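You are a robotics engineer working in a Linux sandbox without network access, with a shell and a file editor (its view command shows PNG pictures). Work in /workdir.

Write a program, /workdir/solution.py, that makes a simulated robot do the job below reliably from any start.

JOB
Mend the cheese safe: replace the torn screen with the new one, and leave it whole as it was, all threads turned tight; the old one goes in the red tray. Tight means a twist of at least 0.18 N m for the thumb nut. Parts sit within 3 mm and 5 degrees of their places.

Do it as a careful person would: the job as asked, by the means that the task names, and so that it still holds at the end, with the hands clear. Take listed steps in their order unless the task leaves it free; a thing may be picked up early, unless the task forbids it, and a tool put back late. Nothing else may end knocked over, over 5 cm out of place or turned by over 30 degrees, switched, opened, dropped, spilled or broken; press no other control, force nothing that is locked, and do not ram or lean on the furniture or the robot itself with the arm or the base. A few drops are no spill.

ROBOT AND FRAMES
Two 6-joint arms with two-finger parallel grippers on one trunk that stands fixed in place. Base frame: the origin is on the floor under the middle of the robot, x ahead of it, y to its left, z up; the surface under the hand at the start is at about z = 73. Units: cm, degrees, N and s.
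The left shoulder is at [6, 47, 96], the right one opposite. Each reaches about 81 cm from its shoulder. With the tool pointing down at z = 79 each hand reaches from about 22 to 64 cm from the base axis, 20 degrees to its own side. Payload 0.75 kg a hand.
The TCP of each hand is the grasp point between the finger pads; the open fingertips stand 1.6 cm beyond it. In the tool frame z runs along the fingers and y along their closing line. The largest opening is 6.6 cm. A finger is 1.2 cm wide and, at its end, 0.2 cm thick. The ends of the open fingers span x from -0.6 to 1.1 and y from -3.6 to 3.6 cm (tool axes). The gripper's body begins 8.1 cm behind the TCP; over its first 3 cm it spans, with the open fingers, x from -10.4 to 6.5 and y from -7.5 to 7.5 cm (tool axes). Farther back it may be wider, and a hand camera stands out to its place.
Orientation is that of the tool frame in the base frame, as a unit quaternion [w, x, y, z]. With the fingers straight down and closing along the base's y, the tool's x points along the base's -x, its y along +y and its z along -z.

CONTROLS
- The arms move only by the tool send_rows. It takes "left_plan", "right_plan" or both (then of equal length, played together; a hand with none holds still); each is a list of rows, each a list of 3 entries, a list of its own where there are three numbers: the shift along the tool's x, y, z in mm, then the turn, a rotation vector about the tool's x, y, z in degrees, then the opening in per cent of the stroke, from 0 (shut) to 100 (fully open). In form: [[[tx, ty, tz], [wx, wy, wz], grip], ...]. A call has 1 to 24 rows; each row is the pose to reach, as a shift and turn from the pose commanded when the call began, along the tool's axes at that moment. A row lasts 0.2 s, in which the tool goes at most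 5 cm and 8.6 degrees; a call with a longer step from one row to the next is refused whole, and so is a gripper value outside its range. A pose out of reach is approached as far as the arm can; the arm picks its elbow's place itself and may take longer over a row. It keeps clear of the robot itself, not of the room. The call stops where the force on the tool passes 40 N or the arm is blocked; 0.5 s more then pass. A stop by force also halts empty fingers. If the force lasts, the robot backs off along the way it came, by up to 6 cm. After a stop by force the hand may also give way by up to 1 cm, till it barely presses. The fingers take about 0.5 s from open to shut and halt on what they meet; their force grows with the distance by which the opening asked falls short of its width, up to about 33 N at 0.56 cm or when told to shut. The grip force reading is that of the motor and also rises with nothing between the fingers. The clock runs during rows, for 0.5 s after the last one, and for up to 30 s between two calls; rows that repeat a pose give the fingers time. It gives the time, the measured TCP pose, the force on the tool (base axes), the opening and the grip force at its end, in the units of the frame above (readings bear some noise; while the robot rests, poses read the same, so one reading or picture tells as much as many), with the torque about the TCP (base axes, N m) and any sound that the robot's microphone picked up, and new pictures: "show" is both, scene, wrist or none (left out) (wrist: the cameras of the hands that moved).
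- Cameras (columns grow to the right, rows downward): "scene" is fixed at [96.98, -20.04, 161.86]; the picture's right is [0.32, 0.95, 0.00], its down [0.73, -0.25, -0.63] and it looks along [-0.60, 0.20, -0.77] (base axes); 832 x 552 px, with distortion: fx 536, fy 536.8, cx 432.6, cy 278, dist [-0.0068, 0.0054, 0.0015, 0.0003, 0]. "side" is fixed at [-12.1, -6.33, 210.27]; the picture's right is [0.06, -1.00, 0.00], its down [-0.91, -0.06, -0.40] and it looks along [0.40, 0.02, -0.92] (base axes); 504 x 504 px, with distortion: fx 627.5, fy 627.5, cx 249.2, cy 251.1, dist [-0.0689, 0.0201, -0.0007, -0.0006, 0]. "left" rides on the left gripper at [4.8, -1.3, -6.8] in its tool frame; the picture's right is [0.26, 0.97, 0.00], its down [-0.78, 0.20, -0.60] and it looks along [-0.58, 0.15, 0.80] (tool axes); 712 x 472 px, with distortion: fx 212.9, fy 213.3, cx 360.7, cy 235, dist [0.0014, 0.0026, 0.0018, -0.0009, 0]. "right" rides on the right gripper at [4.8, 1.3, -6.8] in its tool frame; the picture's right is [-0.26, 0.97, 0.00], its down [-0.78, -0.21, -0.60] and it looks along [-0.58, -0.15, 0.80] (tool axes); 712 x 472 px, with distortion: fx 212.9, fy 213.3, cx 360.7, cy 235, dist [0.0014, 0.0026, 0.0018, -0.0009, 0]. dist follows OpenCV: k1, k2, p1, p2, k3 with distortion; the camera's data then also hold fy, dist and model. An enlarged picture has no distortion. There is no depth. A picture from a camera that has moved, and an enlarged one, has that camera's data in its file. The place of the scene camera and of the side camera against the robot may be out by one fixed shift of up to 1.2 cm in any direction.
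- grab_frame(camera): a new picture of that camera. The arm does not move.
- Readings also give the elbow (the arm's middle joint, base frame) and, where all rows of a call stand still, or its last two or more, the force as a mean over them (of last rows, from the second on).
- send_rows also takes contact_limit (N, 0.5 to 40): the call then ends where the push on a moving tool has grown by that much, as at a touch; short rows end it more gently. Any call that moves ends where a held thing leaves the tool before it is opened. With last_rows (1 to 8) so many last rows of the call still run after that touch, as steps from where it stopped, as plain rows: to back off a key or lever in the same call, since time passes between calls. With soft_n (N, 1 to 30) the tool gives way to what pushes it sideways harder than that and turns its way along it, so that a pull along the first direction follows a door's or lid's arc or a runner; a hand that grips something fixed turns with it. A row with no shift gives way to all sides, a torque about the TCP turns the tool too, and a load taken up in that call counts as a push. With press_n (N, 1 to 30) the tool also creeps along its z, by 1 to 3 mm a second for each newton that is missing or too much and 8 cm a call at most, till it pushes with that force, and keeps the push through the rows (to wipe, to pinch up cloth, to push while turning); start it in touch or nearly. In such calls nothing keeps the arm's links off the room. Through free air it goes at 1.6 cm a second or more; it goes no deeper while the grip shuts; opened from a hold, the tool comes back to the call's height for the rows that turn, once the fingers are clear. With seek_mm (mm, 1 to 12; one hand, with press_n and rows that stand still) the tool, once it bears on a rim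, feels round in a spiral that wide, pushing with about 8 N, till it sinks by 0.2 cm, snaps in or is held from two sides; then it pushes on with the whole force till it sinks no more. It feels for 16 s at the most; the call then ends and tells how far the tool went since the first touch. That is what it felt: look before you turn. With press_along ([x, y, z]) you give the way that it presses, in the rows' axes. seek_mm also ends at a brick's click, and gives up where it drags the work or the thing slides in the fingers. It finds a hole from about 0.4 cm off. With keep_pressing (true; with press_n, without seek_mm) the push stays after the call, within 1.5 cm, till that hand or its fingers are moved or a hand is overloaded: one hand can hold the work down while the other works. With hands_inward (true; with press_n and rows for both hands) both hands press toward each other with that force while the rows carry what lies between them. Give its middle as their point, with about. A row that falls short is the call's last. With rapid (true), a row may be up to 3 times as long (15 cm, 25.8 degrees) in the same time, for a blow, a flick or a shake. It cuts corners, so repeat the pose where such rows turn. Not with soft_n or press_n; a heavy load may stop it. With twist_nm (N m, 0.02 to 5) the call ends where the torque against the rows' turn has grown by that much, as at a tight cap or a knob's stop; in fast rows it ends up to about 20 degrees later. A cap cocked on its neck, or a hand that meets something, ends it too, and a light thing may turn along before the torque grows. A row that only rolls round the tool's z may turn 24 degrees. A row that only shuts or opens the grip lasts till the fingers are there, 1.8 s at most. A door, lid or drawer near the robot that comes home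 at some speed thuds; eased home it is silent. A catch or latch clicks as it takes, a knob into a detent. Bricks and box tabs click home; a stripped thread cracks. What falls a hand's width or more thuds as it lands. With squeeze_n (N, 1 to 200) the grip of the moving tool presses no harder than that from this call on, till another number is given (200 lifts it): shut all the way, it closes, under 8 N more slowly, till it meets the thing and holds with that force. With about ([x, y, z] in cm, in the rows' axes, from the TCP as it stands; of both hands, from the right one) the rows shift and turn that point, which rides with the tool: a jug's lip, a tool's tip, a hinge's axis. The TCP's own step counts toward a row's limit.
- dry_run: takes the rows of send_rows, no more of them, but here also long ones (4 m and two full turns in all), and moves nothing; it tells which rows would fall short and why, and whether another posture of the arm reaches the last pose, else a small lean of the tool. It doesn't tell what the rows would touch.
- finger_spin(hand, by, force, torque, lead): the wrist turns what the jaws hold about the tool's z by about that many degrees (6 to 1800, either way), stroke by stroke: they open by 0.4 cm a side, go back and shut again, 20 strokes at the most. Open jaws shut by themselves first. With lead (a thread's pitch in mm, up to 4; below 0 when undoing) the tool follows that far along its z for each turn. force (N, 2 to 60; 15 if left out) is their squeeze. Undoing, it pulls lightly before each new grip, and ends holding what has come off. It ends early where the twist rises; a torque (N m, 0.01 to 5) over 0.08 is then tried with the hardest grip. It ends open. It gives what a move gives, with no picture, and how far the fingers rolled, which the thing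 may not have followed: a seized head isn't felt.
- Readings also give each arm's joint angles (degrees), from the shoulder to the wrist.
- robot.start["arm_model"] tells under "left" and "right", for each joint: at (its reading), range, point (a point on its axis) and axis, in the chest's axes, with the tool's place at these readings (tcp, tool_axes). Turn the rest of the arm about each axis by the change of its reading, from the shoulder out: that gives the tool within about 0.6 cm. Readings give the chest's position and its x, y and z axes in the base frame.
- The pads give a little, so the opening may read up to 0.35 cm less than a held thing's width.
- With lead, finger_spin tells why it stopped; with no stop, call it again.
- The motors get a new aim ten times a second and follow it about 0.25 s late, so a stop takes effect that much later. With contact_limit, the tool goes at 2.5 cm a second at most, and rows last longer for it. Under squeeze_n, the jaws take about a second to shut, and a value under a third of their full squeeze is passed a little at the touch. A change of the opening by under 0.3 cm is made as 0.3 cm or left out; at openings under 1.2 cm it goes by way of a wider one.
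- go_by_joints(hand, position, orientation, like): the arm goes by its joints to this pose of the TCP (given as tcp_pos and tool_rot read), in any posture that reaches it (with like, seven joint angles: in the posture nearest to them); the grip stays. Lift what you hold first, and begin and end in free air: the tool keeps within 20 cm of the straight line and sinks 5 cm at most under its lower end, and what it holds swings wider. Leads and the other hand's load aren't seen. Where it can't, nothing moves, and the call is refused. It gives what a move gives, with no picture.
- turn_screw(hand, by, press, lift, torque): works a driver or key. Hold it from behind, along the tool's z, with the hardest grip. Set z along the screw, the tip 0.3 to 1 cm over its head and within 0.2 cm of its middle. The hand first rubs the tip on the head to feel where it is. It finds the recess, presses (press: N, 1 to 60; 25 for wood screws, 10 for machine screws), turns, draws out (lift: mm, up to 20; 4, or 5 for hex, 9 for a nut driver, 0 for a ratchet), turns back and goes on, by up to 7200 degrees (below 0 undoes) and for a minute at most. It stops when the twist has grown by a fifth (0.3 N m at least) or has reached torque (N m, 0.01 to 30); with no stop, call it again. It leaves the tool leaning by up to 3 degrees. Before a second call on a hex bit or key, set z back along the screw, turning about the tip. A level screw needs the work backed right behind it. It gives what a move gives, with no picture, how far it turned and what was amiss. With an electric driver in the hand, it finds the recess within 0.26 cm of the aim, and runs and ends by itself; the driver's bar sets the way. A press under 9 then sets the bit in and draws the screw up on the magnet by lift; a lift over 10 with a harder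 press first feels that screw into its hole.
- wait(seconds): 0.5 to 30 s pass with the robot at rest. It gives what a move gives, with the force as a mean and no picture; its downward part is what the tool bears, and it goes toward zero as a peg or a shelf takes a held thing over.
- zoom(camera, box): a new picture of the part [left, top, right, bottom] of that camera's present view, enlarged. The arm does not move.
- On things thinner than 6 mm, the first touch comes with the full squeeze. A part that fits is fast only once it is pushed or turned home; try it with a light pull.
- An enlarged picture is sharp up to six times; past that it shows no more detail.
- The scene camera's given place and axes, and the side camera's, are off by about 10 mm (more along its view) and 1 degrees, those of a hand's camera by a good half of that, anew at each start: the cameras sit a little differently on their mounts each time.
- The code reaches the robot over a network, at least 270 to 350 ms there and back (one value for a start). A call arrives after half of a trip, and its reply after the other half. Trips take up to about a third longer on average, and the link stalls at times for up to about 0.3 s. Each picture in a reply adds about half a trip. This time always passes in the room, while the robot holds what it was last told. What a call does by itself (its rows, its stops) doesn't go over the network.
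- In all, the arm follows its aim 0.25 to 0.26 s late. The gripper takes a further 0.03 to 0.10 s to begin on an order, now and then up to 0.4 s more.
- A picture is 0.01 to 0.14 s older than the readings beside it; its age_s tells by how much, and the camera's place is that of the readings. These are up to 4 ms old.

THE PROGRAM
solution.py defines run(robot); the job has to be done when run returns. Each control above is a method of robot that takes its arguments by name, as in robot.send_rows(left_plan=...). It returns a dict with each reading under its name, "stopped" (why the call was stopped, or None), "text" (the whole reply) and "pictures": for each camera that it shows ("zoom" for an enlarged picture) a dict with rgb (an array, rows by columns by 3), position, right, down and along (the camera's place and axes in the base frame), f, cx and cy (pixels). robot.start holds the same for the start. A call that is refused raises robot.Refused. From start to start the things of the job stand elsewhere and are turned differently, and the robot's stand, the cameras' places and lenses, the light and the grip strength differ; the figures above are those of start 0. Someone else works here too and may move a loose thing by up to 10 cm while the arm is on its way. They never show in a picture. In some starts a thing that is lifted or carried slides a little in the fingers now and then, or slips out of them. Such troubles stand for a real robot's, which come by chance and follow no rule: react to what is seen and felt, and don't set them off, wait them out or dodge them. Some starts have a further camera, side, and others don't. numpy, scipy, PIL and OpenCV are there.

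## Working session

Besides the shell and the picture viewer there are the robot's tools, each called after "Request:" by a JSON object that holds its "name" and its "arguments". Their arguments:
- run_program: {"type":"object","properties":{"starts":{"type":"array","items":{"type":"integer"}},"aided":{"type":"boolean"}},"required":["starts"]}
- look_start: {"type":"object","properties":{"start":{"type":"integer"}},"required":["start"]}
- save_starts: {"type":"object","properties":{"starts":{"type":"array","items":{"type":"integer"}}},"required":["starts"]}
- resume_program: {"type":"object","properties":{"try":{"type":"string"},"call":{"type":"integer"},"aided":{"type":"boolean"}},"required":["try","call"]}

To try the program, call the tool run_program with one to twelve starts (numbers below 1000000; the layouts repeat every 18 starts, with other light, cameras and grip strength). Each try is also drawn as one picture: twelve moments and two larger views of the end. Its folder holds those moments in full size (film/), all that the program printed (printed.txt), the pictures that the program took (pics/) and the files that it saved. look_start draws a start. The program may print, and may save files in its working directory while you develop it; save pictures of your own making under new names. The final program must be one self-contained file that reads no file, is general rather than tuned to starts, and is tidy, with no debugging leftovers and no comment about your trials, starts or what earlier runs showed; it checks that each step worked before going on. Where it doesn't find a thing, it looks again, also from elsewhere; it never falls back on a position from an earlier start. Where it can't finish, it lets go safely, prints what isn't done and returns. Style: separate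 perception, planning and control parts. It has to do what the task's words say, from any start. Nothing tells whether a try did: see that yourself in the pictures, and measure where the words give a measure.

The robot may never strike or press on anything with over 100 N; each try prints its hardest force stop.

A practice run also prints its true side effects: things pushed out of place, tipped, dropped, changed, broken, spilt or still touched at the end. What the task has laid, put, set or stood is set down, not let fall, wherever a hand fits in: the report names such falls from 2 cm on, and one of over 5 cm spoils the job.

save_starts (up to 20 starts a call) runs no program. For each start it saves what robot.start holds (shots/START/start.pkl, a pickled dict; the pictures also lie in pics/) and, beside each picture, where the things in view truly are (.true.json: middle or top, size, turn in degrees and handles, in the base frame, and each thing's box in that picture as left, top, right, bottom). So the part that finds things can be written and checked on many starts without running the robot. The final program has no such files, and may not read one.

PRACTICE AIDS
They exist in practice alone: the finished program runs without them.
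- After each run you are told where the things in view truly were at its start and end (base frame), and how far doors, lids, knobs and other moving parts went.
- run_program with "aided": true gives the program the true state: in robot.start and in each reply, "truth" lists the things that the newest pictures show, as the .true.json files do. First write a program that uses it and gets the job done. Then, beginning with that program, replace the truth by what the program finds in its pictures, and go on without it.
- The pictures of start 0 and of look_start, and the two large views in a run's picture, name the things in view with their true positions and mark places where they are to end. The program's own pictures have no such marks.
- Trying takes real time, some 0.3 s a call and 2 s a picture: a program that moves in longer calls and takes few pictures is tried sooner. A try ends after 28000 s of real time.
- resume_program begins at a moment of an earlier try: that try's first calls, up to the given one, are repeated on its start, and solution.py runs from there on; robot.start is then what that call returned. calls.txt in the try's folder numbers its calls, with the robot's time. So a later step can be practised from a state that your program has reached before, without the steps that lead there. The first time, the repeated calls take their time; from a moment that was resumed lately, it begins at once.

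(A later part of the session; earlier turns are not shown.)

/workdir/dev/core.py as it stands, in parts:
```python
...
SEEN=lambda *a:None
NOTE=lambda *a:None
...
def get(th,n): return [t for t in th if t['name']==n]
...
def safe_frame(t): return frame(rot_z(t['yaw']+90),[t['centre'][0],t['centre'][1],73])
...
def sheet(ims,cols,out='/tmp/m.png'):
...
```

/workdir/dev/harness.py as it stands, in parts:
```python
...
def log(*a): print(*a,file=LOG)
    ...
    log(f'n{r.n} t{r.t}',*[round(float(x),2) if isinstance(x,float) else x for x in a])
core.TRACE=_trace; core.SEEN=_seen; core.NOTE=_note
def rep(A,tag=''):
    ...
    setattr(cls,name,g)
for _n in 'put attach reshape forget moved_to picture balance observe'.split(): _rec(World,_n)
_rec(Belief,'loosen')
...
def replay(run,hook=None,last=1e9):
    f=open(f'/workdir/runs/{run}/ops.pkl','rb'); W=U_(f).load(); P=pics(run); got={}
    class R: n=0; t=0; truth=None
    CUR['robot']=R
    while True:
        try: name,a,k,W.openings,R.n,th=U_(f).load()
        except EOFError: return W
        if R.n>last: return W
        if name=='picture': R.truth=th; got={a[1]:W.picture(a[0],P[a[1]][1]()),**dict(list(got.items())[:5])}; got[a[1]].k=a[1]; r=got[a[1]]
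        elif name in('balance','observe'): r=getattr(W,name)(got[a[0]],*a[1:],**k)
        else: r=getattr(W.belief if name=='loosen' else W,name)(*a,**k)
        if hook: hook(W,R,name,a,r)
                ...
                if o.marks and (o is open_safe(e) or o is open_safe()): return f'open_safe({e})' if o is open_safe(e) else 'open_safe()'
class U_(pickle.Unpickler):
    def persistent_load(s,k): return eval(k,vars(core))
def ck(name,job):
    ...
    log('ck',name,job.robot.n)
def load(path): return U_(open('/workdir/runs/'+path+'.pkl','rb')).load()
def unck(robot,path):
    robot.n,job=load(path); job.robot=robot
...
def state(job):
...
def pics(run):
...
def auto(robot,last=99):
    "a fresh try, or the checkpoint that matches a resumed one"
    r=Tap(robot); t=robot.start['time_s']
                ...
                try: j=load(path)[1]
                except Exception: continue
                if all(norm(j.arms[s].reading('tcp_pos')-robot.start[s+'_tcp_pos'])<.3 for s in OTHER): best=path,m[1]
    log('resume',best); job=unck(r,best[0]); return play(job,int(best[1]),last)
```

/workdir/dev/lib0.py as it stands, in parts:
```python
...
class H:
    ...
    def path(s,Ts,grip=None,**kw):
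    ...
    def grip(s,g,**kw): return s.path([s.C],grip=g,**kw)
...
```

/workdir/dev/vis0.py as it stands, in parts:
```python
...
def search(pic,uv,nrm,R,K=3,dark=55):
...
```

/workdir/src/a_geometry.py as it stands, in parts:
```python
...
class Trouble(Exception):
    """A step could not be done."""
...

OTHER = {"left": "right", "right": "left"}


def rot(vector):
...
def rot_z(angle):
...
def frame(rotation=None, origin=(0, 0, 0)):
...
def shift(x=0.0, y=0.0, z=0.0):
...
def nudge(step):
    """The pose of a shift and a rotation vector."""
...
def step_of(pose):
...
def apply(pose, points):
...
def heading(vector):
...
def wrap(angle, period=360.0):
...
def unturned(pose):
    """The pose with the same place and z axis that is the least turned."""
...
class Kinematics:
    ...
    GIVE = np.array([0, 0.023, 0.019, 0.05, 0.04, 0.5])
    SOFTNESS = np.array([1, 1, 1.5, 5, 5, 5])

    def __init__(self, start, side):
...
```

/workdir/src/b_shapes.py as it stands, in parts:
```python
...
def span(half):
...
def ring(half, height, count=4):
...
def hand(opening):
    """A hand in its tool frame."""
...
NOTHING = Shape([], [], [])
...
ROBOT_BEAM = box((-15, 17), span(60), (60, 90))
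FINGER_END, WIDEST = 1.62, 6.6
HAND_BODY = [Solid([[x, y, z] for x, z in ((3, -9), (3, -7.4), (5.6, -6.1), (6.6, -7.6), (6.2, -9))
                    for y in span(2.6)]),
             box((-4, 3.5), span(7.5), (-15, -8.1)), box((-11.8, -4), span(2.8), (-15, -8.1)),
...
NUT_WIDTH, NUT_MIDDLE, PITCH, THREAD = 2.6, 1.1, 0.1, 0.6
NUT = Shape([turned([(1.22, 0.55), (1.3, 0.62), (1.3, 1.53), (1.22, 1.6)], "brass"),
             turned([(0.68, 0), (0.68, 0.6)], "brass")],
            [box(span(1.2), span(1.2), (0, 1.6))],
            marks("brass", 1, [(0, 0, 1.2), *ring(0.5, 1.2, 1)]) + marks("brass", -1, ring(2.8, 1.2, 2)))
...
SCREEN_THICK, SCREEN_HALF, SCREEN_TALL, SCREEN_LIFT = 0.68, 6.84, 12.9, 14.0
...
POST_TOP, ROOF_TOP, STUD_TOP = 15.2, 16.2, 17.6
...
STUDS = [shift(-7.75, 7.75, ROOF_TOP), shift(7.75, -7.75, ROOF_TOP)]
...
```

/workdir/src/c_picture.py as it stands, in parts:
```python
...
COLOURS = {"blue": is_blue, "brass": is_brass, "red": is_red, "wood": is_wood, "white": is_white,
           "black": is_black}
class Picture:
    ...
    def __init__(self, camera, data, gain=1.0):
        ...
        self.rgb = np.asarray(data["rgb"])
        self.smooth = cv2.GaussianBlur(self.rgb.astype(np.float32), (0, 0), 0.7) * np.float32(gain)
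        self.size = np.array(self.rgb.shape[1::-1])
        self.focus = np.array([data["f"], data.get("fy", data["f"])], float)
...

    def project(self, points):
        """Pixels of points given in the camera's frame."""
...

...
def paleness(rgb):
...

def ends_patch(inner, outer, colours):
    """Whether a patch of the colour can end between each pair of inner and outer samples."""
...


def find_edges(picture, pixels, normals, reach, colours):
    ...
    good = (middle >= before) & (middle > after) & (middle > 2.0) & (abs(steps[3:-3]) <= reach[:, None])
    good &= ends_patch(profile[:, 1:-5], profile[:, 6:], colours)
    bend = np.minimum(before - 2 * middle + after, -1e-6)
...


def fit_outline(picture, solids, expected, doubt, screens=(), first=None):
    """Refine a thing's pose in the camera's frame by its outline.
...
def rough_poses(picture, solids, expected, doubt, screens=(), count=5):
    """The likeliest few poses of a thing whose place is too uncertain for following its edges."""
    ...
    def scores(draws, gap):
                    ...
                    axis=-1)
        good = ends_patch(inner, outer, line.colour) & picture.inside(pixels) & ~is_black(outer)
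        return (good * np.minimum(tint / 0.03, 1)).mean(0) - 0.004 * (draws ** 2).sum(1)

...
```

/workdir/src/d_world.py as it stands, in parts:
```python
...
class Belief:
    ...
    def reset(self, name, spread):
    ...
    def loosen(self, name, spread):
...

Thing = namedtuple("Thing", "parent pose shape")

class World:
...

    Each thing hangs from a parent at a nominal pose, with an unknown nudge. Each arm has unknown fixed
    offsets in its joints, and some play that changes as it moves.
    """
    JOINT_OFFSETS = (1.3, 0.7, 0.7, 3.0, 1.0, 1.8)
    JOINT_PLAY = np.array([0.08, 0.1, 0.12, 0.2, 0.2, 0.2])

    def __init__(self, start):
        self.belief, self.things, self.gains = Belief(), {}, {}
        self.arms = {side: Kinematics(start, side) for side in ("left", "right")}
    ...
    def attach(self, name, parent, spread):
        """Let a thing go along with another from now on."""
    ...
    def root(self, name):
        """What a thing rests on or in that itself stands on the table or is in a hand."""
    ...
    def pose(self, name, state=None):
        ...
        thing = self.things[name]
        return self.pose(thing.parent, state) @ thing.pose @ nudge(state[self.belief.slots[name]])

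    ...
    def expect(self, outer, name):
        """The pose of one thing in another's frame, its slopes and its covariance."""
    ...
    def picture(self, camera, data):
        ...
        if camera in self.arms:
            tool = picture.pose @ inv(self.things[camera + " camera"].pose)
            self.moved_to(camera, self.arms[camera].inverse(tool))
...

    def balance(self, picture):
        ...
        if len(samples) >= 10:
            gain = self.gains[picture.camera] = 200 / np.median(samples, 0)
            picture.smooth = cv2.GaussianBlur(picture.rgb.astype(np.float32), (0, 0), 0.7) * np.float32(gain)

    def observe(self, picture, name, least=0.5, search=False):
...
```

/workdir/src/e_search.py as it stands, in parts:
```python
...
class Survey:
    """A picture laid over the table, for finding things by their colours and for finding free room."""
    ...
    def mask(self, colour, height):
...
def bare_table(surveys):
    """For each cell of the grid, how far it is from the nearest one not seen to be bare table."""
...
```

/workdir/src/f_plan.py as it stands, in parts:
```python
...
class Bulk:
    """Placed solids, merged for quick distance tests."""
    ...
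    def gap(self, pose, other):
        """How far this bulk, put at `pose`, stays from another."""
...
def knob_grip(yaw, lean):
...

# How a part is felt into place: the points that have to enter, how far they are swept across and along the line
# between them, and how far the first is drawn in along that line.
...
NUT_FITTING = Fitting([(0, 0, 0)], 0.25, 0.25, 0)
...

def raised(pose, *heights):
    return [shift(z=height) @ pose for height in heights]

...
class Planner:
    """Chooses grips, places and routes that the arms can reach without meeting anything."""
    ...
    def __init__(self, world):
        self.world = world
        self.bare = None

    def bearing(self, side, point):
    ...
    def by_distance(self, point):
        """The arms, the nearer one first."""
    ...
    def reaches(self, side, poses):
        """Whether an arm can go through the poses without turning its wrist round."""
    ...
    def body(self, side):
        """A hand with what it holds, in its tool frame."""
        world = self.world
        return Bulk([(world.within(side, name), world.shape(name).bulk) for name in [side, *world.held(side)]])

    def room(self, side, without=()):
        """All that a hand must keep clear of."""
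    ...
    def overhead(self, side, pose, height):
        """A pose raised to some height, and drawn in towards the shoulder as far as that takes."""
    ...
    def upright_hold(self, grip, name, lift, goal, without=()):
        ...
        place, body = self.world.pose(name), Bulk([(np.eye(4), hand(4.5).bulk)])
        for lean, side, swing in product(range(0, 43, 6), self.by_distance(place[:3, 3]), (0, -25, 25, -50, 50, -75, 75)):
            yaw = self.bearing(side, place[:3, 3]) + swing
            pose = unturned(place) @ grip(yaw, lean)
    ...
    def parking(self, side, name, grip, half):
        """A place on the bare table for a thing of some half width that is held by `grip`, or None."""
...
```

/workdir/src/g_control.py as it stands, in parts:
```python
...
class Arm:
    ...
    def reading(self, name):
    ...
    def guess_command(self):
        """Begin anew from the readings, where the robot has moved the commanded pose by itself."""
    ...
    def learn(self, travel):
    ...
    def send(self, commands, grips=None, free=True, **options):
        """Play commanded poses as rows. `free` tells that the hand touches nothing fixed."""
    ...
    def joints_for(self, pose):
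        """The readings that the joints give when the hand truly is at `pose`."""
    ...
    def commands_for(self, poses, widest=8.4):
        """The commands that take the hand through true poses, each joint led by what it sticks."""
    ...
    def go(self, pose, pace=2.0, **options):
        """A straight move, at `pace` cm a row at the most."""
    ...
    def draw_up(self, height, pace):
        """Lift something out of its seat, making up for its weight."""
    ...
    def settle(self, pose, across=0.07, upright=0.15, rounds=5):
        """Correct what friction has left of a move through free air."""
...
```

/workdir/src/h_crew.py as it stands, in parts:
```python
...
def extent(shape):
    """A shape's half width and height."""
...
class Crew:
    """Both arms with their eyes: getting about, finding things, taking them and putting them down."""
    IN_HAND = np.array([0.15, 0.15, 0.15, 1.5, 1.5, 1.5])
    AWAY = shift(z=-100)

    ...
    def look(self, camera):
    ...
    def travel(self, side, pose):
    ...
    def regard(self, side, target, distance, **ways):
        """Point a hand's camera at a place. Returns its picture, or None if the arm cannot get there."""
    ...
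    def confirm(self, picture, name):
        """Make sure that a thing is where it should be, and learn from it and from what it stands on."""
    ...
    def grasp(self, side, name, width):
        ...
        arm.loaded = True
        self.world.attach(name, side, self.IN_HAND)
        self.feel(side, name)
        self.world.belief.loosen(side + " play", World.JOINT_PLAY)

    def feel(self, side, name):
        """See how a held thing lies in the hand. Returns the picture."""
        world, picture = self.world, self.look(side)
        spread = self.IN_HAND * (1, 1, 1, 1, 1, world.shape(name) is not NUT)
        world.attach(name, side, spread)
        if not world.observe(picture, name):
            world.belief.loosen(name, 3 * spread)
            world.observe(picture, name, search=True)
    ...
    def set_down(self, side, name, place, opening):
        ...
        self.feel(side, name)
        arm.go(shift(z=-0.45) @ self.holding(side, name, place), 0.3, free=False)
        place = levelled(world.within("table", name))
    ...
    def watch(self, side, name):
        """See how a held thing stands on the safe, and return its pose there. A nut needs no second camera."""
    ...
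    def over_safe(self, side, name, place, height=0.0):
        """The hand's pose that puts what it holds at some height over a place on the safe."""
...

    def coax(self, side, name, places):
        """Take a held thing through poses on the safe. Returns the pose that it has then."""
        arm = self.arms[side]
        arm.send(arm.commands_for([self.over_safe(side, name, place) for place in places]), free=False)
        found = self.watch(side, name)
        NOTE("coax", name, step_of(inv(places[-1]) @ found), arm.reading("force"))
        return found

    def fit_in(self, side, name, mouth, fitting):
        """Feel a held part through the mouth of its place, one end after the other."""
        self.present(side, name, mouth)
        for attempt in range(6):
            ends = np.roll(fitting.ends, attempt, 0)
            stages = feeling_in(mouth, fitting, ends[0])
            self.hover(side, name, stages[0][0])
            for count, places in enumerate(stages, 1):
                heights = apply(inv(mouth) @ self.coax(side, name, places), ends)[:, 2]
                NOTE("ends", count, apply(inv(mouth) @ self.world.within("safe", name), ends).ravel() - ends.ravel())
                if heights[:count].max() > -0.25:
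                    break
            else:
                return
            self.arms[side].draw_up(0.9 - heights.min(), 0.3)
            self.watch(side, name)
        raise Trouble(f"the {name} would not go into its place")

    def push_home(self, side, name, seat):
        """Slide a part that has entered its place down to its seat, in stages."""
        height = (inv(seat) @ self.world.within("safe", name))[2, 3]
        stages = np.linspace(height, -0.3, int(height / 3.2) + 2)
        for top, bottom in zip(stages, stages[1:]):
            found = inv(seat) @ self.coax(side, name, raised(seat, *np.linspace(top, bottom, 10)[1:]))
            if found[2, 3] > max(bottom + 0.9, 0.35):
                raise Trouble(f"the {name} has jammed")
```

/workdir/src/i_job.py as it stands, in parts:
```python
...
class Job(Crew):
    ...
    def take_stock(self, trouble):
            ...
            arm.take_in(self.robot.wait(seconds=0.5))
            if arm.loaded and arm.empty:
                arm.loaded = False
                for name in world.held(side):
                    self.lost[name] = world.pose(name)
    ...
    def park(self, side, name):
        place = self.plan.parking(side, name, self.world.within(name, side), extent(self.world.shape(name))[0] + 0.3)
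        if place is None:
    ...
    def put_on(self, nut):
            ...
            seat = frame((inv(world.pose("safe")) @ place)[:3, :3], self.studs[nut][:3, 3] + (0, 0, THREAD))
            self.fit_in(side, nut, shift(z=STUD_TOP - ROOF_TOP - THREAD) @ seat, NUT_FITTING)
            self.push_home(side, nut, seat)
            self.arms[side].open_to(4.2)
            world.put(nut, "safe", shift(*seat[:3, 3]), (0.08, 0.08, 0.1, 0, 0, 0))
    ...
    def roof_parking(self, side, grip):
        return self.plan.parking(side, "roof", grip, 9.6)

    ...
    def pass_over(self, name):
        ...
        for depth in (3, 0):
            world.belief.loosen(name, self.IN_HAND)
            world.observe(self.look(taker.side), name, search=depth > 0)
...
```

```bash
cd /workdir; sed -i 's/^core.TRACE=_trace; core.SEEN=_seen; core.NOTE=_note/core.TRACE=_trace; core.SEEN=_seen; core.NOTE=NOTE=_note/' dev/harness.py; cat > dev/t26.py <<'E'
import sys,os; sys.path.insert(0,'/workdir/dev'); os.chdir('/tmp')
from harness import *
import harness; harness.SAVE[0]=False
run='025_start4'
hov=[int(l.split()[0][1:]) for l in open(f'/workdir/runs/{run}/log.txt') if ' hover ' in l]
f=open(f'/workdir/runs/{run}/ops.pkl','rb'); W=U_(f).load(); todo=list(hov); k=0
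while todo:
    try: name,a,kw,op,n,th=U_(f).load()
    except EOFError: break
    if name=='picture' and n>todo[0]:
        todo.pop(0); sf=get(th,'cheese safe')[0]; nut=min(get(th,'thumb nut'),key=lambda t:t['centre'][1])
        print(['.25','.15','seek'][k%3],n,apply(inv(safe_frame(sf)),nut['centre'])-(7.75,-7.75,18.4),nut.get('tilt'),sf['centre'],sf['yaw']); k+=1
E
python3 dev/t26.py; grep "first touch" runs/025_start4/log.txt | grep -o "first touch.*"
```

```text
.25 539 [0.13 0.15 0.4 ] 1 [40.1, 8.1, 81.8] -97.0
.15 552 [0.05 0.04 0.  ] 1 [40.1, 8.1, 81.8] -97.0
seek 565 [ 0.1   0.03 -0.8 ] 0 [40.2, 8.1, 81.8] -96.0
.25 578 [-0.04 -0.07 -0.1 ] 1 [40.2, 7.9, 81.8] -97.0
.15 590 [-0.21 -0.29  0.3 ] 1 [40.2, 7.9, 81.8] -97.0
seek 600 [ 0.03 -0.12 -0.8 ] 1 [40.7, 7.1, 82.0] -100.0
.25 616 [-0.54  0.08  0.  ] 1 [41.1, 6.6, 81.8] -103.0
.15 629 [-0.28 -0.17  0.  ] 1 [41.1, 6.6, 81.8] -103.0
seek 641 [-0.12 -0.14 -0.8 ] 0 [41.2, 6.6, 81.8] -104.0
.25 653 [ 0.16  0.13 -0.1 ] 3 [41.2, 6.3, 81.8] -106.0
.15 665 [-0.04  0.08  0.  ] 3 [41.2, 6.3, 81.8] -106.0
seek 675 [-0.04 -0.04 -0.8 ] 0 [41.4, 6.1, 81.8] -107.0
.25 688 [ 0.03 -0.03 -0.2 ] 2 [41.4, 5.8, 81.8] -108.0
.15 700 [-0.19 -0.31  0.  ] 3 [41.4, 5.7, 81.8] -108.0
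seek 710 [-0.04 -0.04 -0.8 ] 0 [41.5, 5.7, 81.8] -107.0
first touch': [0.3, 0.06, -0.75]}
first touch': [0.17, -1.17, -0.07]}
first touch': [-0.3, -0.53, -0.92]}
first touch': [-0.14, -0.6, -0.88]}
first touch': [0.13, 0.01, -0.28]}
```

```bash
cd /workdir; cp -r src bak/src_03; cat > dev/t27.py <<'E'
import sys,os; sys.path.insert(0,'/workdir/dev'); os.chdir('/tmp')
from harness import *
import harness; harness.SAVE[0]=False
run='023_start0'; P=pics(run)
got=[]
def hook(W,R,name,a,r):
    if name=='picture': got.append((r,Survey(W,r)))
    if name=='put' and a[0]=='roof': raise StopIteration(W)
try: replay(run,hook)
except StopIteration as e: W=e.value
pl=Planner(W); pl.bare=bare_table([s for p,s in got[-4:]])
print({n:W.pose(n)[:3,3] for n in W.things})
ims=[cv2.resize(np.uint8(np.dstack([s.mask('table',0)*255]*3)),None,fx=3,fy=3) for p,s in got[-4:]]+[cv2.resize(np.uint8(np.dstack([np.minimum(pl.bare*20,255)]*3)),None,fx=3,fy=3)]+[cv2.resize(got[-1][0].rgb,(513,303))]
sheet(ims,3)
place=W.pose('roof'); body=Bulk([(np.eye(4), hand(4.5).bulk)])
for lean,side in product((0,12,24),OTHER):
    pose=unturned(place)@knob_grip(pl.bearing(side,place[:3,3]),lean)
    print(lean,side,pl.reaches(side,raised(pose,0,3.6)),pl.parking(side,'roof',inv(place)@pose,9.6) is not None)
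E
python3 dev/t27.py
```

```text
{'table': array([ 0.  ,  0.  , 73.07]), 'scene camera': array([ 96.37, -19.87, 161.11]), 'right camera': array([ 20.69, -38.73, 116.  ]), 'left camera': array([ 21.11,  38.26, 115.42]), 'side camera': array([-12.84,  -6.77, 210.65]), 'safe': array([44.81, 12.77, 73.07]), 'first nut': array([53.36,  5.91, 89.27]), 'second nut': array([36.27, 19.63, 89.27]), 'holder': array([60.94, 22.92, 73.07]), 'new screen': array([60.97, 22.94, 74.02]), 'tray': array([ 55.41, -27.11,  73.07]), 'roof': array([44.81, 12.77, 88.27])}
0 left True False
0 right False True
12 left True False
12 right False True
24 left True False
24 right False True
```

View /tmp/m.png

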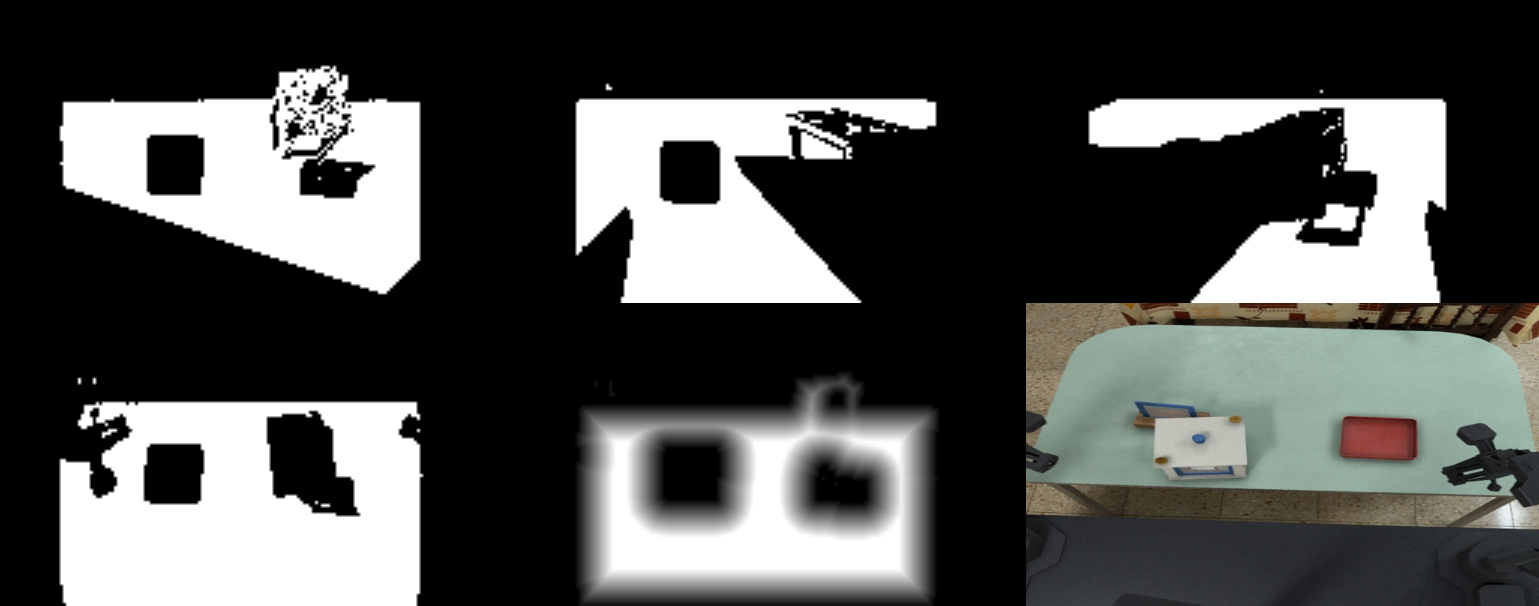

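```bash
cd /workdir; cat > dev/ed.py <<'E'
"tiny editing helpers"
import re
def sub(f,a,b,n=1):
    p='/workdir/src/'+f; s=open(p).read(); assert s.count(a)>=1,(f,a); assert n==0 or s.count(a)==n,(f,a,s.count(a)); open(p,'w').write(s.replace(a,b))
def span_of(s,name):
    m=re.search(r'^( *)(def|class) '+name+r'\b',s,re.M); assert m,name
    ind=len(m[1]); e=re.search(r'\n+(?= {0,%d}[^\s)])'%ind,s[m.end():])
    return m.start(),(m.end()+e.start() if e else len(s.rstrip('\n')))
def fn(f,name,new):
    "replace a def (empty text removes it)"
    p='/workdir/src/'+f; s=open(p).read(); a,b=span_of(s,name)
    s=s[:a]+new.strip('\n')+s[b:] if new else s[:a]+s[b:].lstrip('\n')
    open(p,'w').write(s)
def after(f,name,new):
    p='/workdir/src/'+f; s=open(p).read(); a,b=span_of(s,name); gap='\n\n' if new.lstrip('\n').startswith(' ') else '\n\n\n'
    open(p,'w').write(s[:b]+gap+new.strip('\n')+s[b:])
E
cat > /tmp/e1.py <<'E'
import sys; sys.path.insert(0,'/workdir/dev')
from ed import *
fn('a_geometry.py','skid','')
sub('a_geometry.py',"    SOFTNESS = np.array([1, 1, 1.5, 5, 5, 5])\n","")
open('/workdir/src/a_geometry.py','a').write('\n') if not open('/workdir/src/a_geometry.py').read().endswith('\n\n\n') else None
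# glare
sub('c_picture.py','''        self.smooth = cv2.GaussianBlur(self.rgb.astype(np.float32), (0, 0), 0.7) * np.float32(gain)
''','''        self.set_gain(gain)
''')
sub('c_picture.py','''    def project(self, points):''','''    def set_gain(self, gain):
        self.smooth = cv2.GaussianBlur(self.rgb.astype(np.float32), (0, 0), 0.7) * np.float32(gain)
        self.brightest = np.full(3, 255.0) * gain

    def project(self, points):''')
sub('d_world.py','''            gain = self.gains[picture.camera] = 200 / np.median(samples, 0)
            picture.smooth = cv2.GaussianBlur(picture.rgb.astype(np.float32), (0, 0), 0.7) * np.float32(gain)
''','''            self.gains[picture.camera] = 200 / np.median(samples, 0)
            picture.set_gain(self.gains[picture.camera])
''')
fn('c_picture.py','ends_patch','''
def ends_patch(picture, inner, outer, colours):
    """Whether a patch of the colour can end between each pair of inner and outer samples. Brass may glare."""
    good = np.zeros(inner.shape[:-1], bool)
    for name in np.unique(colours):
        rows, test = colours == name, COLOURS[name]
        good[rows] = test(inner[rows])
        if name != "white":
            good[rows] &= ~test(outer[rows]) | (paleness(outer[rows]) > paleness(inner[rows]) + 0.15)
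        if name == "brass":
            within, without = ((rgb[rows] / picture.brightest)[..., :2].min(-1) for rgb in (inner, outer))
            good[rows] |= (within > 0.94) & (without < 0.85)
    return good
''')
sub('c_picture.py','ends_patch(profile','ends_patch(picture, profile'); sub('c_picture.py','ends_patch(inner, outer, line','ends_patch(picture, inner, outer, line')
# nudges about the pads
sub('d_world.py','Thing = namedtuple("Thing", "parent pose shape")','Thing = namedtuple("Thing", "parent pivot pose shape")')
sub('d_world.py','''    Each thing hangs from a parent at a nominal pose, with an unknown nudge. Each arm has unknown fixed
    offsets in its joints, and some play that changes as it moves.''','''    Each thing hangs from a parent at a nominal pose, with an unknown nudge about a pivot. Each arm has unknown
    fixed offsets in its joints, and some play that changes as it moves.''')
fn('d_world.py','put','''
    def put(self, name, parent, pose, spread, shape=None, pivot=None):
        """Begin anew with a thing, at `pose` in its parent's frame."""
        shape = shape or (self.shape(name) if name in self.things else NOTHING)
        pivot = pose if pivot is None else pivot
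        self.things[name] = Thing(parent, pivot, inv(pivot) @ pose, shape)
        self.belief.reset(name, spread)
''')
fn('d_world.py','attach','''
    def hold(self, name, side, pose, spread):
        """Let a thing go along with a hand from now on, at `pose` in its tool frame."""
        self.put(name, side, pose, spread, pivot=PADS)
''')
sub('d_world.py','@ thing.pose @ nudge(state[self.belief.slots[name]])','@ thing.pivot @ nudge(state[self.belief.slots[name]]) @ thing.pose')
sub('d_world.py','inv(self.things[camera + " camera"].pose)','inv(self.things[camera + " camera"].pivot)')
fn('d_world.py','observe','''
    def match(self, picture, name, search=False):
        """Look for a thing where it is expected. Returns the best fit and the lesson in it, or None."""
        camera, solids = picture.camera + " camera", self.shape(name).solids
        expected, slopes, doubt = self.expect(camera, name)
        screens = [(self.within(camera, other), self.shape(other).solids) for other in [*self.things, *self.arms]
                   if other != name and self.shape(other).solids and not (search and self.root(other) == name)]
        guesses = [None] + (rough_poses(picture, solids, expected, doubt, screens) if search else [])
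        fits = [fit_outline(picture, solids, expected, doubt, screens, guess) for guess in guesses]
        fit = max(filter(None, fits), key=lambda fit: fit.share * fit.count, default=None)
        if fit:
            step = step_of(inv(expected) @ fit.pose)
            surprise = step @ np.linalg.solve(doubt + 1e-8 * np.eye(6), step)
            SEEN(picture, name, fit, step, surprise)
            if fit.share >= 0.5 and surprise < 60:
                return Sighting(fit.share, fit.count, slopes, step, fit.information)
        return None

    def observe(self, picture, name, search=False):
        """Look for a thing where it is expected and learn from it. Returns the sighting, or None."""
        return self.accept(self.match(picture, name, search))

    def accept(self, sighting):
        if sighting:
            self.belief.learn(sighting.slopes, sighting.step, sighting.information)
        return sighting

    def track_held(self, picture, name):
        """Follow a held thing, which may have slid or swung round between the pads."""
        side = self.things[name].parent
        pose = self.within(side, name)

        def sighting(swing, slack):
            self.hold(name, side, PADS @ frame(rot([0, swing, 0])) @ inv(PADS) @ pose, slack * self.IN_HAND)
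            return self.match(picture, name, search=slack > 1)

        def merit(found):
            return found.share ** 2 * found.count if found else 0

        first = sighting(0, 1)
        if first and first.share > 0.65:
            return self.accept(first)
        ways = [(0, 1), (0, 3)] + [(way * swing, 1) for swing in (6, 12, 20, 30, 45, 60) for way in (-1, 1)]
        return self.accept(sighting(*max(ways, key=lambda way: merit(sighting(*way)) * (1.15 if way == (0, 1) else 1))))
''')
sub('d_world.py','Returns the best fit and the lesson in it, or None','Returns the sighting, or None')
sub('d_world.py','''Thing = namedtuple''','''Sighting = namedtuple("Sighting", "share count slopes step information")
Thing = namedtuple''')
sub('d_world.py','''0.2, 0.2, 0.2])

    def __init__(self, start):''','''0.2, 0.2, 0.2])
    IN_HAND = np.array([0.15, 0.1, 0.15, 1.0, 2.5, 1.0])

    def __init__(self, start):''')
sub('b_shapes.py','FINGER_END, WIDEST = 1.62, 6.6\n','FINGER_END, WIDEST = 1.62, 6.6\nPADS = shift(0.27, 0, 1.0)\n')
sub('h_crew.py','    IN_HAND = np.array([0.15, 0.15, 0.15, 1.5, 1.5, 1.5])\n','')
sub('h_crew.py','''        self.world.attach(name, side, self.IN_HAND)
        self.feel(side, name)
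''','''        self.world.hold(name, side, self.world.within(side, name), (0.15, 0.2, 0.15, 1.5, 1.5, 1.5))
        self.world.observe(self.look(side), name)
''')
fn('h_crew.py','feel','''
    def feel(self, side, name):
        """See how a held thing lies in the hand. Returns the picture."""
        picture = self.look(side)
        self.world.track_held(picture, name)
        return picture
''')
sub('i_job.py','world.belief.loosen(name, self.IN_HAND)','world.belief.loosen(name, world.IN_HAND)')
sub('h_crew.py','shift(z=-0.45) @ self.holding','shift(z=-0.15) @ self.holding')
# parking
fn('f_plan.py','parking','''
    def spots(self, side, facing, half):
        """Places on the bare table for a square of some half width, the handiest for an arm first."""
        offsets = GRID - self.world.arms[side].shoulder[:2]
        bearings = np.degrees(np.arctan2(offsets[..., 1], offsets[..., 0]))
        bare, spots = np.pad(self.bare, 20), []
        for yaw in range(0, 360, 15):
            cells = np.round(apply(frame(rot_z(yaw)), ring(half, 0, 6) + ring(half / 2, 0))[:, :2] + 20).astype(int)
            free = np.min([bare[x:x + len(GRID), y:y + GRID.shape[1]] for x, y in cells], 0)
            swing = wrap(yaw + facing - bearings)
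            score = np.minimum(free, 5) - abs(swing) / 50 - abs(norm(offsets, axis=-1) - 44) / 12
            usable = (free > 1.9) & (abs(swing) < 80) & (norm(offsets, axis=-1) < 75)
            spots += [(score[x, y], *GRID[x, y], yaw) for x, y in np.argwhere(usable) if x % 2 == y % 2 == 0]
        return [frame(rot_z(yaw), (x, y, 0)) for _, x, y, yaw in sorted(spots, reverse=True)]

    def parking(self, side, name, grip):
        """A place on the bare table for a thing that is held by `grip`, or None. A wide thing may overhang a little."""
        half = extent(self.world.shape(name))[0]
        body = Bulk([(np.eye(4), self.world.shape(name).bulk), (grip, hand(4.5).bulk)])
        room = self.room(side, (name, "table", OTHER[side]))
        for share, margin in ((1, 3), (0.8, 2.5), (0.65, 1.8)):
            for spot in self.spots(side, heading(-grip[:3, 0]), share * half):
                place = self.world.pose("table") @ spot
                if body.gap(place, room) > margin and self.reaches(side, raised(place @ grip, 0, 8)):
                    return place
        return None
''')
sub('i_job.py','self.plan.parking(side, "roof", grip, 9.6)','self.plan.parking(side, "roof", grip)')
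sub('i_job.py',', self.world.within(name, side), extent(self.world.shape(name))[0] + 0.3)',', self.world.within(name, side))')
s=open('/workdir/src/h_crew.py').read(); a,b=span_of(s,'extent'); txt=s[a:b]; fn('h_crew.py','extent',''); after('b_shapes.py','ring',txt)
# entry
s=open('/workdir/src/f_plan.py').read(); a=s.index('# How a part is felt'); b=s.index('def raised')
open('/workdir/src/f_plan.py','w').write(s[:a]+'''# How a part is felt into place: the two ends that have to enter, how far they are swept across and along the line
# between them, how far the first is drawn in along that line, and from how far outside the part is brought in.
Fitting = namedtuple("Fitting", "ends across along inset outside")
ROOF_FITTING = Fitting(np.array([(*stud[:2, 3], 0) for stud in STUDS]), 0.28, 0.28, 0, 0)
SCREEN_FITTING = Fitting(np.array([(0, y, 0) for y in span(SCREEN_HALF)]), 0.35, 0, 0.25, 2.0)


def with_ends(fitting, offsets):
    """The pose that shifts a part's two ends by the given offsets."""
    half = fitting.ends[0]
    return frame(rot(np.degrees(np.cross(half, offsets[0] - offsets[1])) / (2 * half @ half)), np.mean(offsets, 0))


def sweep(fitting, lead, entered, height, phase):
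    """Row by row, the offsets of a part's ends while the leading end, or after it the other, is swept at a height."""
    along = fitting.ends[lead] / norm(fitting.ends[lead])
    across, rows = np.cross(along, UP), np.arange(1, 23)[:, None]
    swell = np.minimum(1, 1.2 * np.sin(rows * np.pi / 22))
    x, y = swell * np.sin(rows * 0.75 + phase), swell * np.cos(rows * 0.75 + phase)
    if entered:
        both = (0.6 * fitting.along * y + 0.8 * fitting.inset * np.minimum(1, 2 * swell)) * along
        ends = [both - 0.6 * UP, both + 1.15 * fitting.across * x * across + height * UP]
    else:
        both = fitting.across * x * across + (fitting.along * y - fitting.inset) * along + height * UP
        ends = [both, both + 1.1 * UP]
    return np.roll(np.stack(ends, 1), lead, 1)


'''+s[b:])
sub('a_geometry.py','"right": "left"}\n','"right": "left"}\nUP = np.array([0.0, 0.0, 1.0])\n')
after('g_control.py','settle','''
    def make_up(self, aim, borne=0.0):
        """Lead the next moves by most of what the hand has missed a pose by, but for the height that it is borne up."""
        miss = self.joints - self.joints_for(shift(z=borne) @ aim)
        self.habits.mean[self.habits.slots["sag"]] += 0.7 * np.clip(miss, -1.5, 1.5)

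    def press(self, force, **options):
        """Bear straight down with a force for a moment."""
        try:
            self.send([self.command] * 8, free=False, press_n=force, press_along=(-UP @ self.pose[:3, :3]).tolist(),
                      **options)
        except Stopped:
            if self.empty or "limit" in self.reply["stopped"]:
                raise
        self.guess_command()
''')
fn('h_crew.py','present','''
    def present(self, side, name, place, outside=0.0):
        """Bring a held thing over a place on the safe, and the other hand to where it can look on."""
        world, watcher, half = self.world, OTHER[side], extent(self.world.shape(name))[0]
        beside = shift(*outside * place[:2, 3] / max(norm(place[:2, 3]), 1)) @ place
        above = self.over_safe(side, name, beside)
        self.travel(side, self.plan.overhead(side, above, above[2, 3] + 3))
        self.feel(side, name)
        for swing in (-35, 35) * (world.shape(name) is not NUT):
            middle = (world.pose("safe") @ place)[:3, 3] - (0, 0, 0.4 * half)
            bearings = [self.plan.bearing(watcher, middle) + turn for turn in (swing, swing / 2, 0)]
            picture = self.regard(watcher, middle, 9 + 1.2 * half, bearings=bearings, leans=(60, 50, 40))
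            if picture:
                self.confirm(picture, "safe")
                world.observe(self.feel(side, name), "safe")
                world.observe(picture, name)
        self.watch(side, name)
        for stop in (beside, place):
            self.arms[side].go(self.over_safe(side, name, stop, 1.4), 0.6)
            self.watch(side, name)
''')
fn('h_crew.py','hover','')
fn('h_crew.py','coax','''
    def coax(self, side, name, places):
        """Take a held thing through poses on the safe. Returns the hand's last aim."""
        poses = [self.over_safe(side, name, place) for place in places]
        self.arms[side].send(self.arms[side].commands_for(poses), free=False)
        return poses[-1]
''')
fn('h_crew.py','fit_in','''
    def fit_in(self, side, name, mouth, fitting):
        """Feel a held part into the mouth of its place, one end after the other, each in ever lower sweeps."""
        def offsets():
            return apply(inv(mouth) @ self.world.within("safe", name), fitting.ends) - fitting.ends

        self.present(side, name, mouth, fitting.outside)
        heights, lead, entered, level = (0.6, 0.3, -0.1, -0.35, -0.55), 0, False, 0
        for count in range(45):
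            aims, first = sweep(fitting, lead, entered, heights[level], 2.1 * count), offsets()
            first[:, 2] = np.maximum(first[:, 2], aims[0, :, 2])
            aim = self.coax(side, name, [mouth @ with_ends(fitting, ends) for ends in (first, first, *aims)])
            height = offsets()[(lead + entered) % 2, 2]
            NOTE("felt", name, lead, entered, heights[level], (offsets() - aims[-1]).ravel())
            self.arms[side].make_up(aim, max(height - heights[level], 0) * (-0.28 < height < 0.25))
            self.watch(side, name)
            NOTE("ends", offsets().ravel())
            low, astray = offsets()[:, 2] < -0.28, norm(offsets()[:, :2], axis=1) > 0.4 + fitting.inset
            inside = low & ~astray
            if inside.all():
                return
            if inside.any() != entered or (low & astray).any():
                entered, level = inside.any(), int(not (low & astray).any())
            else:
                level = (level + 1) % len(heights)
                lead = lead if level else 1 - lead
            lead = int(inside.argmax()) if entered else lead
        raise Trouble(f"the {name} would not go into its place")

    def fit_nut(self, side, nut, mouth):
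        """Press a held nut down its stud as far as the thread, feeling round for the stud if it lands on its tip."""
        arm = self.arms[side]
        self.present(side, nut, mouth)
        for _ in range(4):
            for height in (0.8, 0.5):
                arm.go(self.over_safe(side, nut, mouth, height), 0.2)
                self.watch(side, nut)
            arm.settle(self.over_safe(side, nut, mouth, 0.5), 0.08, 0.3, 3)
            for options in ({}, {"seek_mm": 4}):
                arm.press(6, **options)
                offset = (self.watch(side, nut) - mouth)[:3, 3]
                NOTE("ends", offset, options)
                if offset[2] < -0.45:
                    break
            if offset[2] < -0.45 and norm(offset[:2]) < 0.45:
                return
            arm.draw_up(1.2 - offset[2], 0.3)
        raise Trouble(f"the {nut} would not go on its stud")
''')
sub('h_crew.py','''            found = inv(seat) @ self.coax(side, name, raised(seat, *np.linspace(top, bottom, 10)[1:]))
''','''            self.coax(side, name, raised(seat, *np.linspace(top, bottom, 10)[1:]))
            found = inv(seat) @ self.watch(side, name)
            NOTE("pushed", bottom, step_of(found), self.arms[side].reading("force"))
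''')
sub('i_job.py','''            self.fit_in(side, nut, shift(z=STUD_TOP - ROOF_TOP - THREAD) @ seat, NUT_FITTING)
            self.push_home(side, nut, seat)
''','''            self.fit_nut(side, nut, shift(z=STUD_TOP - ROOF_TOP - THREAD) @ seat)
''')
sub('i_job.py','''            if arm.loaded and arm.empty:
                arm.loaded = False
''','''            if arm.empty or not arm.loaded:
                arm.loaded = False
''')
sub('i_job.py','''        world = self.world
        for side, arm in self.arms.items():
            arm.take_in''','''        world = self.world
        self.plan.setbacks += 1
        for side, arm in self.arms.items():
            arm.take_in''')
sub('f_plan.py','''        self.bare = None
''','''        self.bare, self.setbacks = None, 0
''')
sub('f_plan.py','''        for lean, side, swing in product(range(0, 43, 6), self.by_distance(place[:3, 3]), (0, -25, 25, -50, 50, -75, 75)):
''','''        swings = [*np.roll((0, -25, 25), self.setbacks), -50, 50, -75, 75]
        for lean, side, swing in product(range(0, 43, 6), self.by_distance(place[:3, 3]), swings):
''')
E
python3 /tmp/e1.py && sed -i "s/for _n in 'put attach reshape forget moved_to picture balance observe'/for _n in 'put hold reshape forget moved_to picture balance observe track_held'/; s/elif name in('balance','observe')/elif name in('balance','observe','track_held')/" dev/harness.py && python3 - <<'E'
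import sys; sys.path.insert(0,'/workdir/dev')
p='/workdir/dev/harness.py'; s=open(p).read()
s=s.replace("def load(path): return U_(open('/workdir/runs/'+path+'.pkl','rb')).load()","""def load(path):
    n,job=U_(open('/workdir/runs/'+path+'.pkl','rb')).load(); vars(job.plan).setdefault('setbacks',0); return n,job""")
s=s.replace("""class U_(pickle.Unpickler):
""","""class OldThing(tuple):
    def __new__(c,*a): return Thing(a[0],a[1],np.eye(4),a[2]) if len(a)==3 else Thing(*a)
class U_(pickle.Unpickler):
    def find_class(s,m,n): return OldThing if n=='Thing' else super().find_class(m,n)
""")
open(p,'w').write(s)
E
tail -c 200 src/a_geometry.py | cat -A | tail -5; python3 dev/t27.py; grep -n "attach\|IN_HAND\|least" src/*.py
```

```text
        weight = tool[:3, :3] @ [-1.5, 0, -12]$
        levers = -np.degrees(jacobian[2]) - np.cross(jacobian[3:].T, weight)[:, 2]$
        return self.GIVE * levers$
$
$
{'table': array([ 0.  ,  0.  , 73.08]), 'scene camera': array([ 96.37, -19.87, 161.11]), 'right camera': array([ 20.69, -38.73, 116.  ]), 'left camera': array([ 21.11,  38.26, 115.42]), 'side camera': array([-12.84,  -6.77, 210.65]), 'safe': array([44.81, 12.77, 73.08]), 'first nut': array([53.36,  5.91, 89.28]), 'second nut': array([36.27, 19.63, 89.28]), 'holder': array([60.93, 22.92, 73.08]), 'new screen': array([60.97, 22.94, 74.02]), 'tray': array([ 55.41, -27.12,  73.08]), 'roof': array([44.81, 12.77, 88.28])}
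src/a_geometry.py:94:    """The pose with the same place and z axis that is the least turned."""
src/d_world.py:70:    IN_HAND = np.array([0.15, 0.1, 0.15, 1.0, 2.5, 1.0])
src/d_world.py:201:            self.hold(name, side, PADS @ frame(rot([0, swing, 0])) @ inv(PADS) @ pose, slack * self.IN_HAND)
src/i_job.py:385:            world.belief.loosen(name, world.IN_HAND)Traceback (most recent call last):
  File "/workdir/dev/t27.py", line 18, in <module>
    print(lean,side,pl.reaches(side,raised(pose,0,3.6)),pl.parking(side,'roof',inv(place)@pose,9.6) is not None)
                                                        ~~~~~~~~~~^^^^^^^^^^^^^^^^^^^^^^^^^^^^^^^^^
TypeError: Planner.parking() takes 4 positional arguments but 5 were given
```

```bash
cd /workdir; cat > /tmp/e2.py <<'E'
import sys; sys.path.insert(0,'/workdir/dev')
from ed import *
sub('f_plan.py','''# between them, how far the first is drawn in along that line, and from how far outside the part is brought in.
Fitting = namedtuple("Fitting", "ends across along inset outside")''','''# between them, how far the first is drawn in along that line, from how far outside the part is brought in, and how
# far off in x and y an end may seem that truly is in.
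Fitting = namedtuple("Fitting", "ends across along inset outside slack")''')
sub('f_plan.py','0.28, 0.28, 0, 0)','0.28, 0.28, 0, 0, (0.7, 0.7))'); sub('f_plan.py','0.25, 2.0)','0.25, 2.0, (0.33, 0.5))')
sub('h_crew.py','norm(offsets()[:, :2], axis=1) > 0.4 + fitting.inset','(abs(offsets()[:, :2]) > fitting.slack).any(1)')
E
python3 /tmp/e2.py; sed -i 's/@pose,9.6)/@pose)/' dev/t27.py; time python3 dev/t27.py | tail -6; cat > solution.py <<'E'
import sys; sys.path.insert(0,'/workdir/dev')
from harness import *
def run(robot):
    auto(robot)
E
python3 -m pyflakes --version 2>/dev/null; grep "^ck 7" runs/023_start7/log.txt runs/023_start8/log.txt
```

```text
0 left True True
0 right False True
12 left True True
12 right False True
24 left True True
24 right False True
runs/023_start7/log.txt:ck 7 326
runs/023_start8/log.txt:ck 7 257
real	0m10.732s
user	0m9.772s
sys	0m0.467s
```

Request:
{"name": "resume_program", "arguments": {"try": "023_start7", "call": 326, "aided": true}}

```text
start 7: the program crashed; ended at 732 s after 0 calls; force stops 0; side effects: none; picture: runs/026_start7/film.png
truly, at the start (base frame, cm): cheese safe middle [42.9, 3.6, 81.8], turned -69.0 degrees; new screen middle [50.7, 31.7, 80.4], turned -74.0 degrees; fly screen middle [45.5, -3.3, 81.6], turned 21.0 degrees; fly screen middle [49.9, 6.2, 81.6], turned -69.0 degrees; fly screen middle [40.3, 10.5, 81.6], turned 21.0 degrees; safe roof middle [42.9, 3.6, 90.2], turned -69.0 degrees; thumb nut middle [33.0, 8.1, 90.0], turned -69.0 degrees; thumb nut middle [52.9, -0.9, 90.0], turned -69.0 degrees; torn screen middle [36.0, 1.0, 81.6], turned -69.0 degrees; scrap tray top [46.3, -22.8, 73.4], turned -103.0 degrees; screen holder middle [50.7, 31.7, 74.5], turned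 -74.0 degrees; red tray middle [46.3, -22.8, 74.2], turned -103.0 degrees
truly, at the end (base frame, cm): cheese safe middle [43.2, 3.4, 81.8], turned -68.0 degrees; new screen middle [50.7, 31.7, 80.4], turned -74.0 degrees; fly screen middle [46.0, -3.5, 81.6], turned 22.0 degrees; fly screen middle [50.1, 6.2, 81.6], turned -68.0 degrees; fly screen middle [40.4, 10.2, 81.6], turned 22.0 degrees; safe roof middle [50.4, 54.5, 75.0], turned 0.0 degrees; thumb nut middle [36.0, 26.6, 73.8], turned 88.0 degrees; thumb nut middle [50.2, -45.1, 73.8], turned 56.0 degrees; torn screen middle [48.1, -22.9, 73.7], turned 167.0 degrees; scrap tray top [46.2, -22.8, 73.4], turned -103.0 degrees; screen holder middle [50.7, 31.7, 74.5], turned -74.0 degrees; red tray middle [46.2, -22.8, 74.2], turned -103.0 degrees
Traceback (most recent call last):
  File "solution.py", line 4, in run
    auto(robot)
    ~~~~^^^^^^^
  File "/workdir/dev/harness.py", line 130, in auto
    log('resume',best); job=unck(r,best[0]); return play(job,int(best[1]),last)
                                   ~~~~^^^
TypeError: 'NoneType' object is not subscriptable
```

```bash
cd /workdir; python3 dev/v.py "026_*" -q | grep -v " stroke \|grasp" | cut -c1-150
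```

```text
##### 026_start7
resume None
```

```bash
cd /workdir; python3 - <<'E'
import sys; sys.path.insert(0,'/workdir/dev')
import os; os.chdir('/tmp')
from harness import *
n,j=load('023_start7/ck_7'); print(n,[j.arms[s].reading('tcp_pos') for s in OTHER])
E
grep "^== 7" runs/023_start7/log.txt; sed -n 325,327p runs/023_start7/calls.txt
```

```text
326 [array([ 27.79,  36.04, 110.43]), array([ 27.94, -37.47, 110.18])]
== 7 put in the new screen n326 t732.0 real 1193
325 726.2 s send_rows
326 732.0 s send_rows
327 733.3 s send_rows
```

```bash
cd /workdir; python3 - <<'E'
p='/workdir/dev/harness.py'; s=open(p).read()
s=s.replace("except Exception: continue\n                if all(norm(j.arms[s].reading('tcp_pos')-robot.start[s+'_tcp_pos'])<.3 for s in OTHER): best=path,m[1]","except Exception as e: log(path,repr(e)); continue\n                d=max(norm(j.arms[s].reading('tcp_pos')-robot.start[s+'_tcp_pos']) for s in OTHER); log(path,d)\n                if d<1.2 and (not best or d<best[2]+.02): best=path,m[1],d")
open(p,'w').write(s)
E
grep -n "log(path" dev/harness.py | cut -c1-80
```

```text
128:                except Exception as e: log(path,repr(e)); continue
129:                d=max(norm(j.arms[s].reading('tcp_pos')-robot.start[s+'_tcp_
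```

Request:
{"name": "resume_program", "arguments": {"try": "023_start7", "call": 326, "aided": true}}

```text
start 7: the program ran to its end; ended at 1131 s after 216 calls; force stops 1, the hardest at 40 N; side effects: safe screen is still touched; picture: runs/027_start7/film.png
truly, at the start (base frame, cm): cheese safe middle [42.9, 3.6, 81.8], turned -69.0 degrees; new screen middle [50.7, 31.7, 80.4], turned -74.0 degrees; fly screen middle [45.5, -3.3, 81.6], turned 21.0 degrees; fly screen middle [49.9, 6.2, 81.6], turned -69.0 degrees; fly screen middle [40.3, 10.5, 81.6], turned 21.0 degrees; safe roof middle [42.9, 3.6, 90.2], turned -69.0 degrees; thumb nut middle [33.0, 8.1, 90.0], turned -69.0 degrees; thumb nut middle [52.9, -0.9, 90.0], turned -69.0 degrees; torn screen middle [36.0, 1.0, 81.6], turned -69.0 degrees; scrap tray top [46.3, -22.8, 73.4], turned -103.0 degrees; screen holder middle [50.7, 31.7, 74.5], turned -74.0 degrees; red tray middle [46.3, -22.8, 74.2], turned -103.0 degrees
truly, at the end (base frame, cm): cheese safe middle [36.0, 5.8, 81.8], turned -109.0 degrees; new screen middle [26.4, 26.5, 107.2], turned 136.0 degrees; fly screen middle [33.7, -1.2, 81.6], turned -18.0 degrees; fly screen middle [43.0, 3.5, 81.6], turned -109.0 degrees; fly screen middle [38.3, 12.8, 81.6], turned -19.0 degrees; safe roof middle [50.4, 54.5, 75.0], turned 0.0 degrees; thumb nut middle [36.0, 26.6, 73.8], turned 88.0 degrees; thumb nut middle [50.2, -45.1, 73.8], turned 56.0 degrees; torn screen middle [48.1, -22.9, 73.7], turned 167.0 degrees; scrap tray top [46.2, -22.8, 73.4], turned -103.0 degrees; screen holder middle [50.8, 31.8, 74.5], turned -74.0 degrees; red tray middle [46.2, -22.8, 74.2], turned -103.0 degrees
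FAILED 7 put in the new screen Trouble('the new screen was not found')
```

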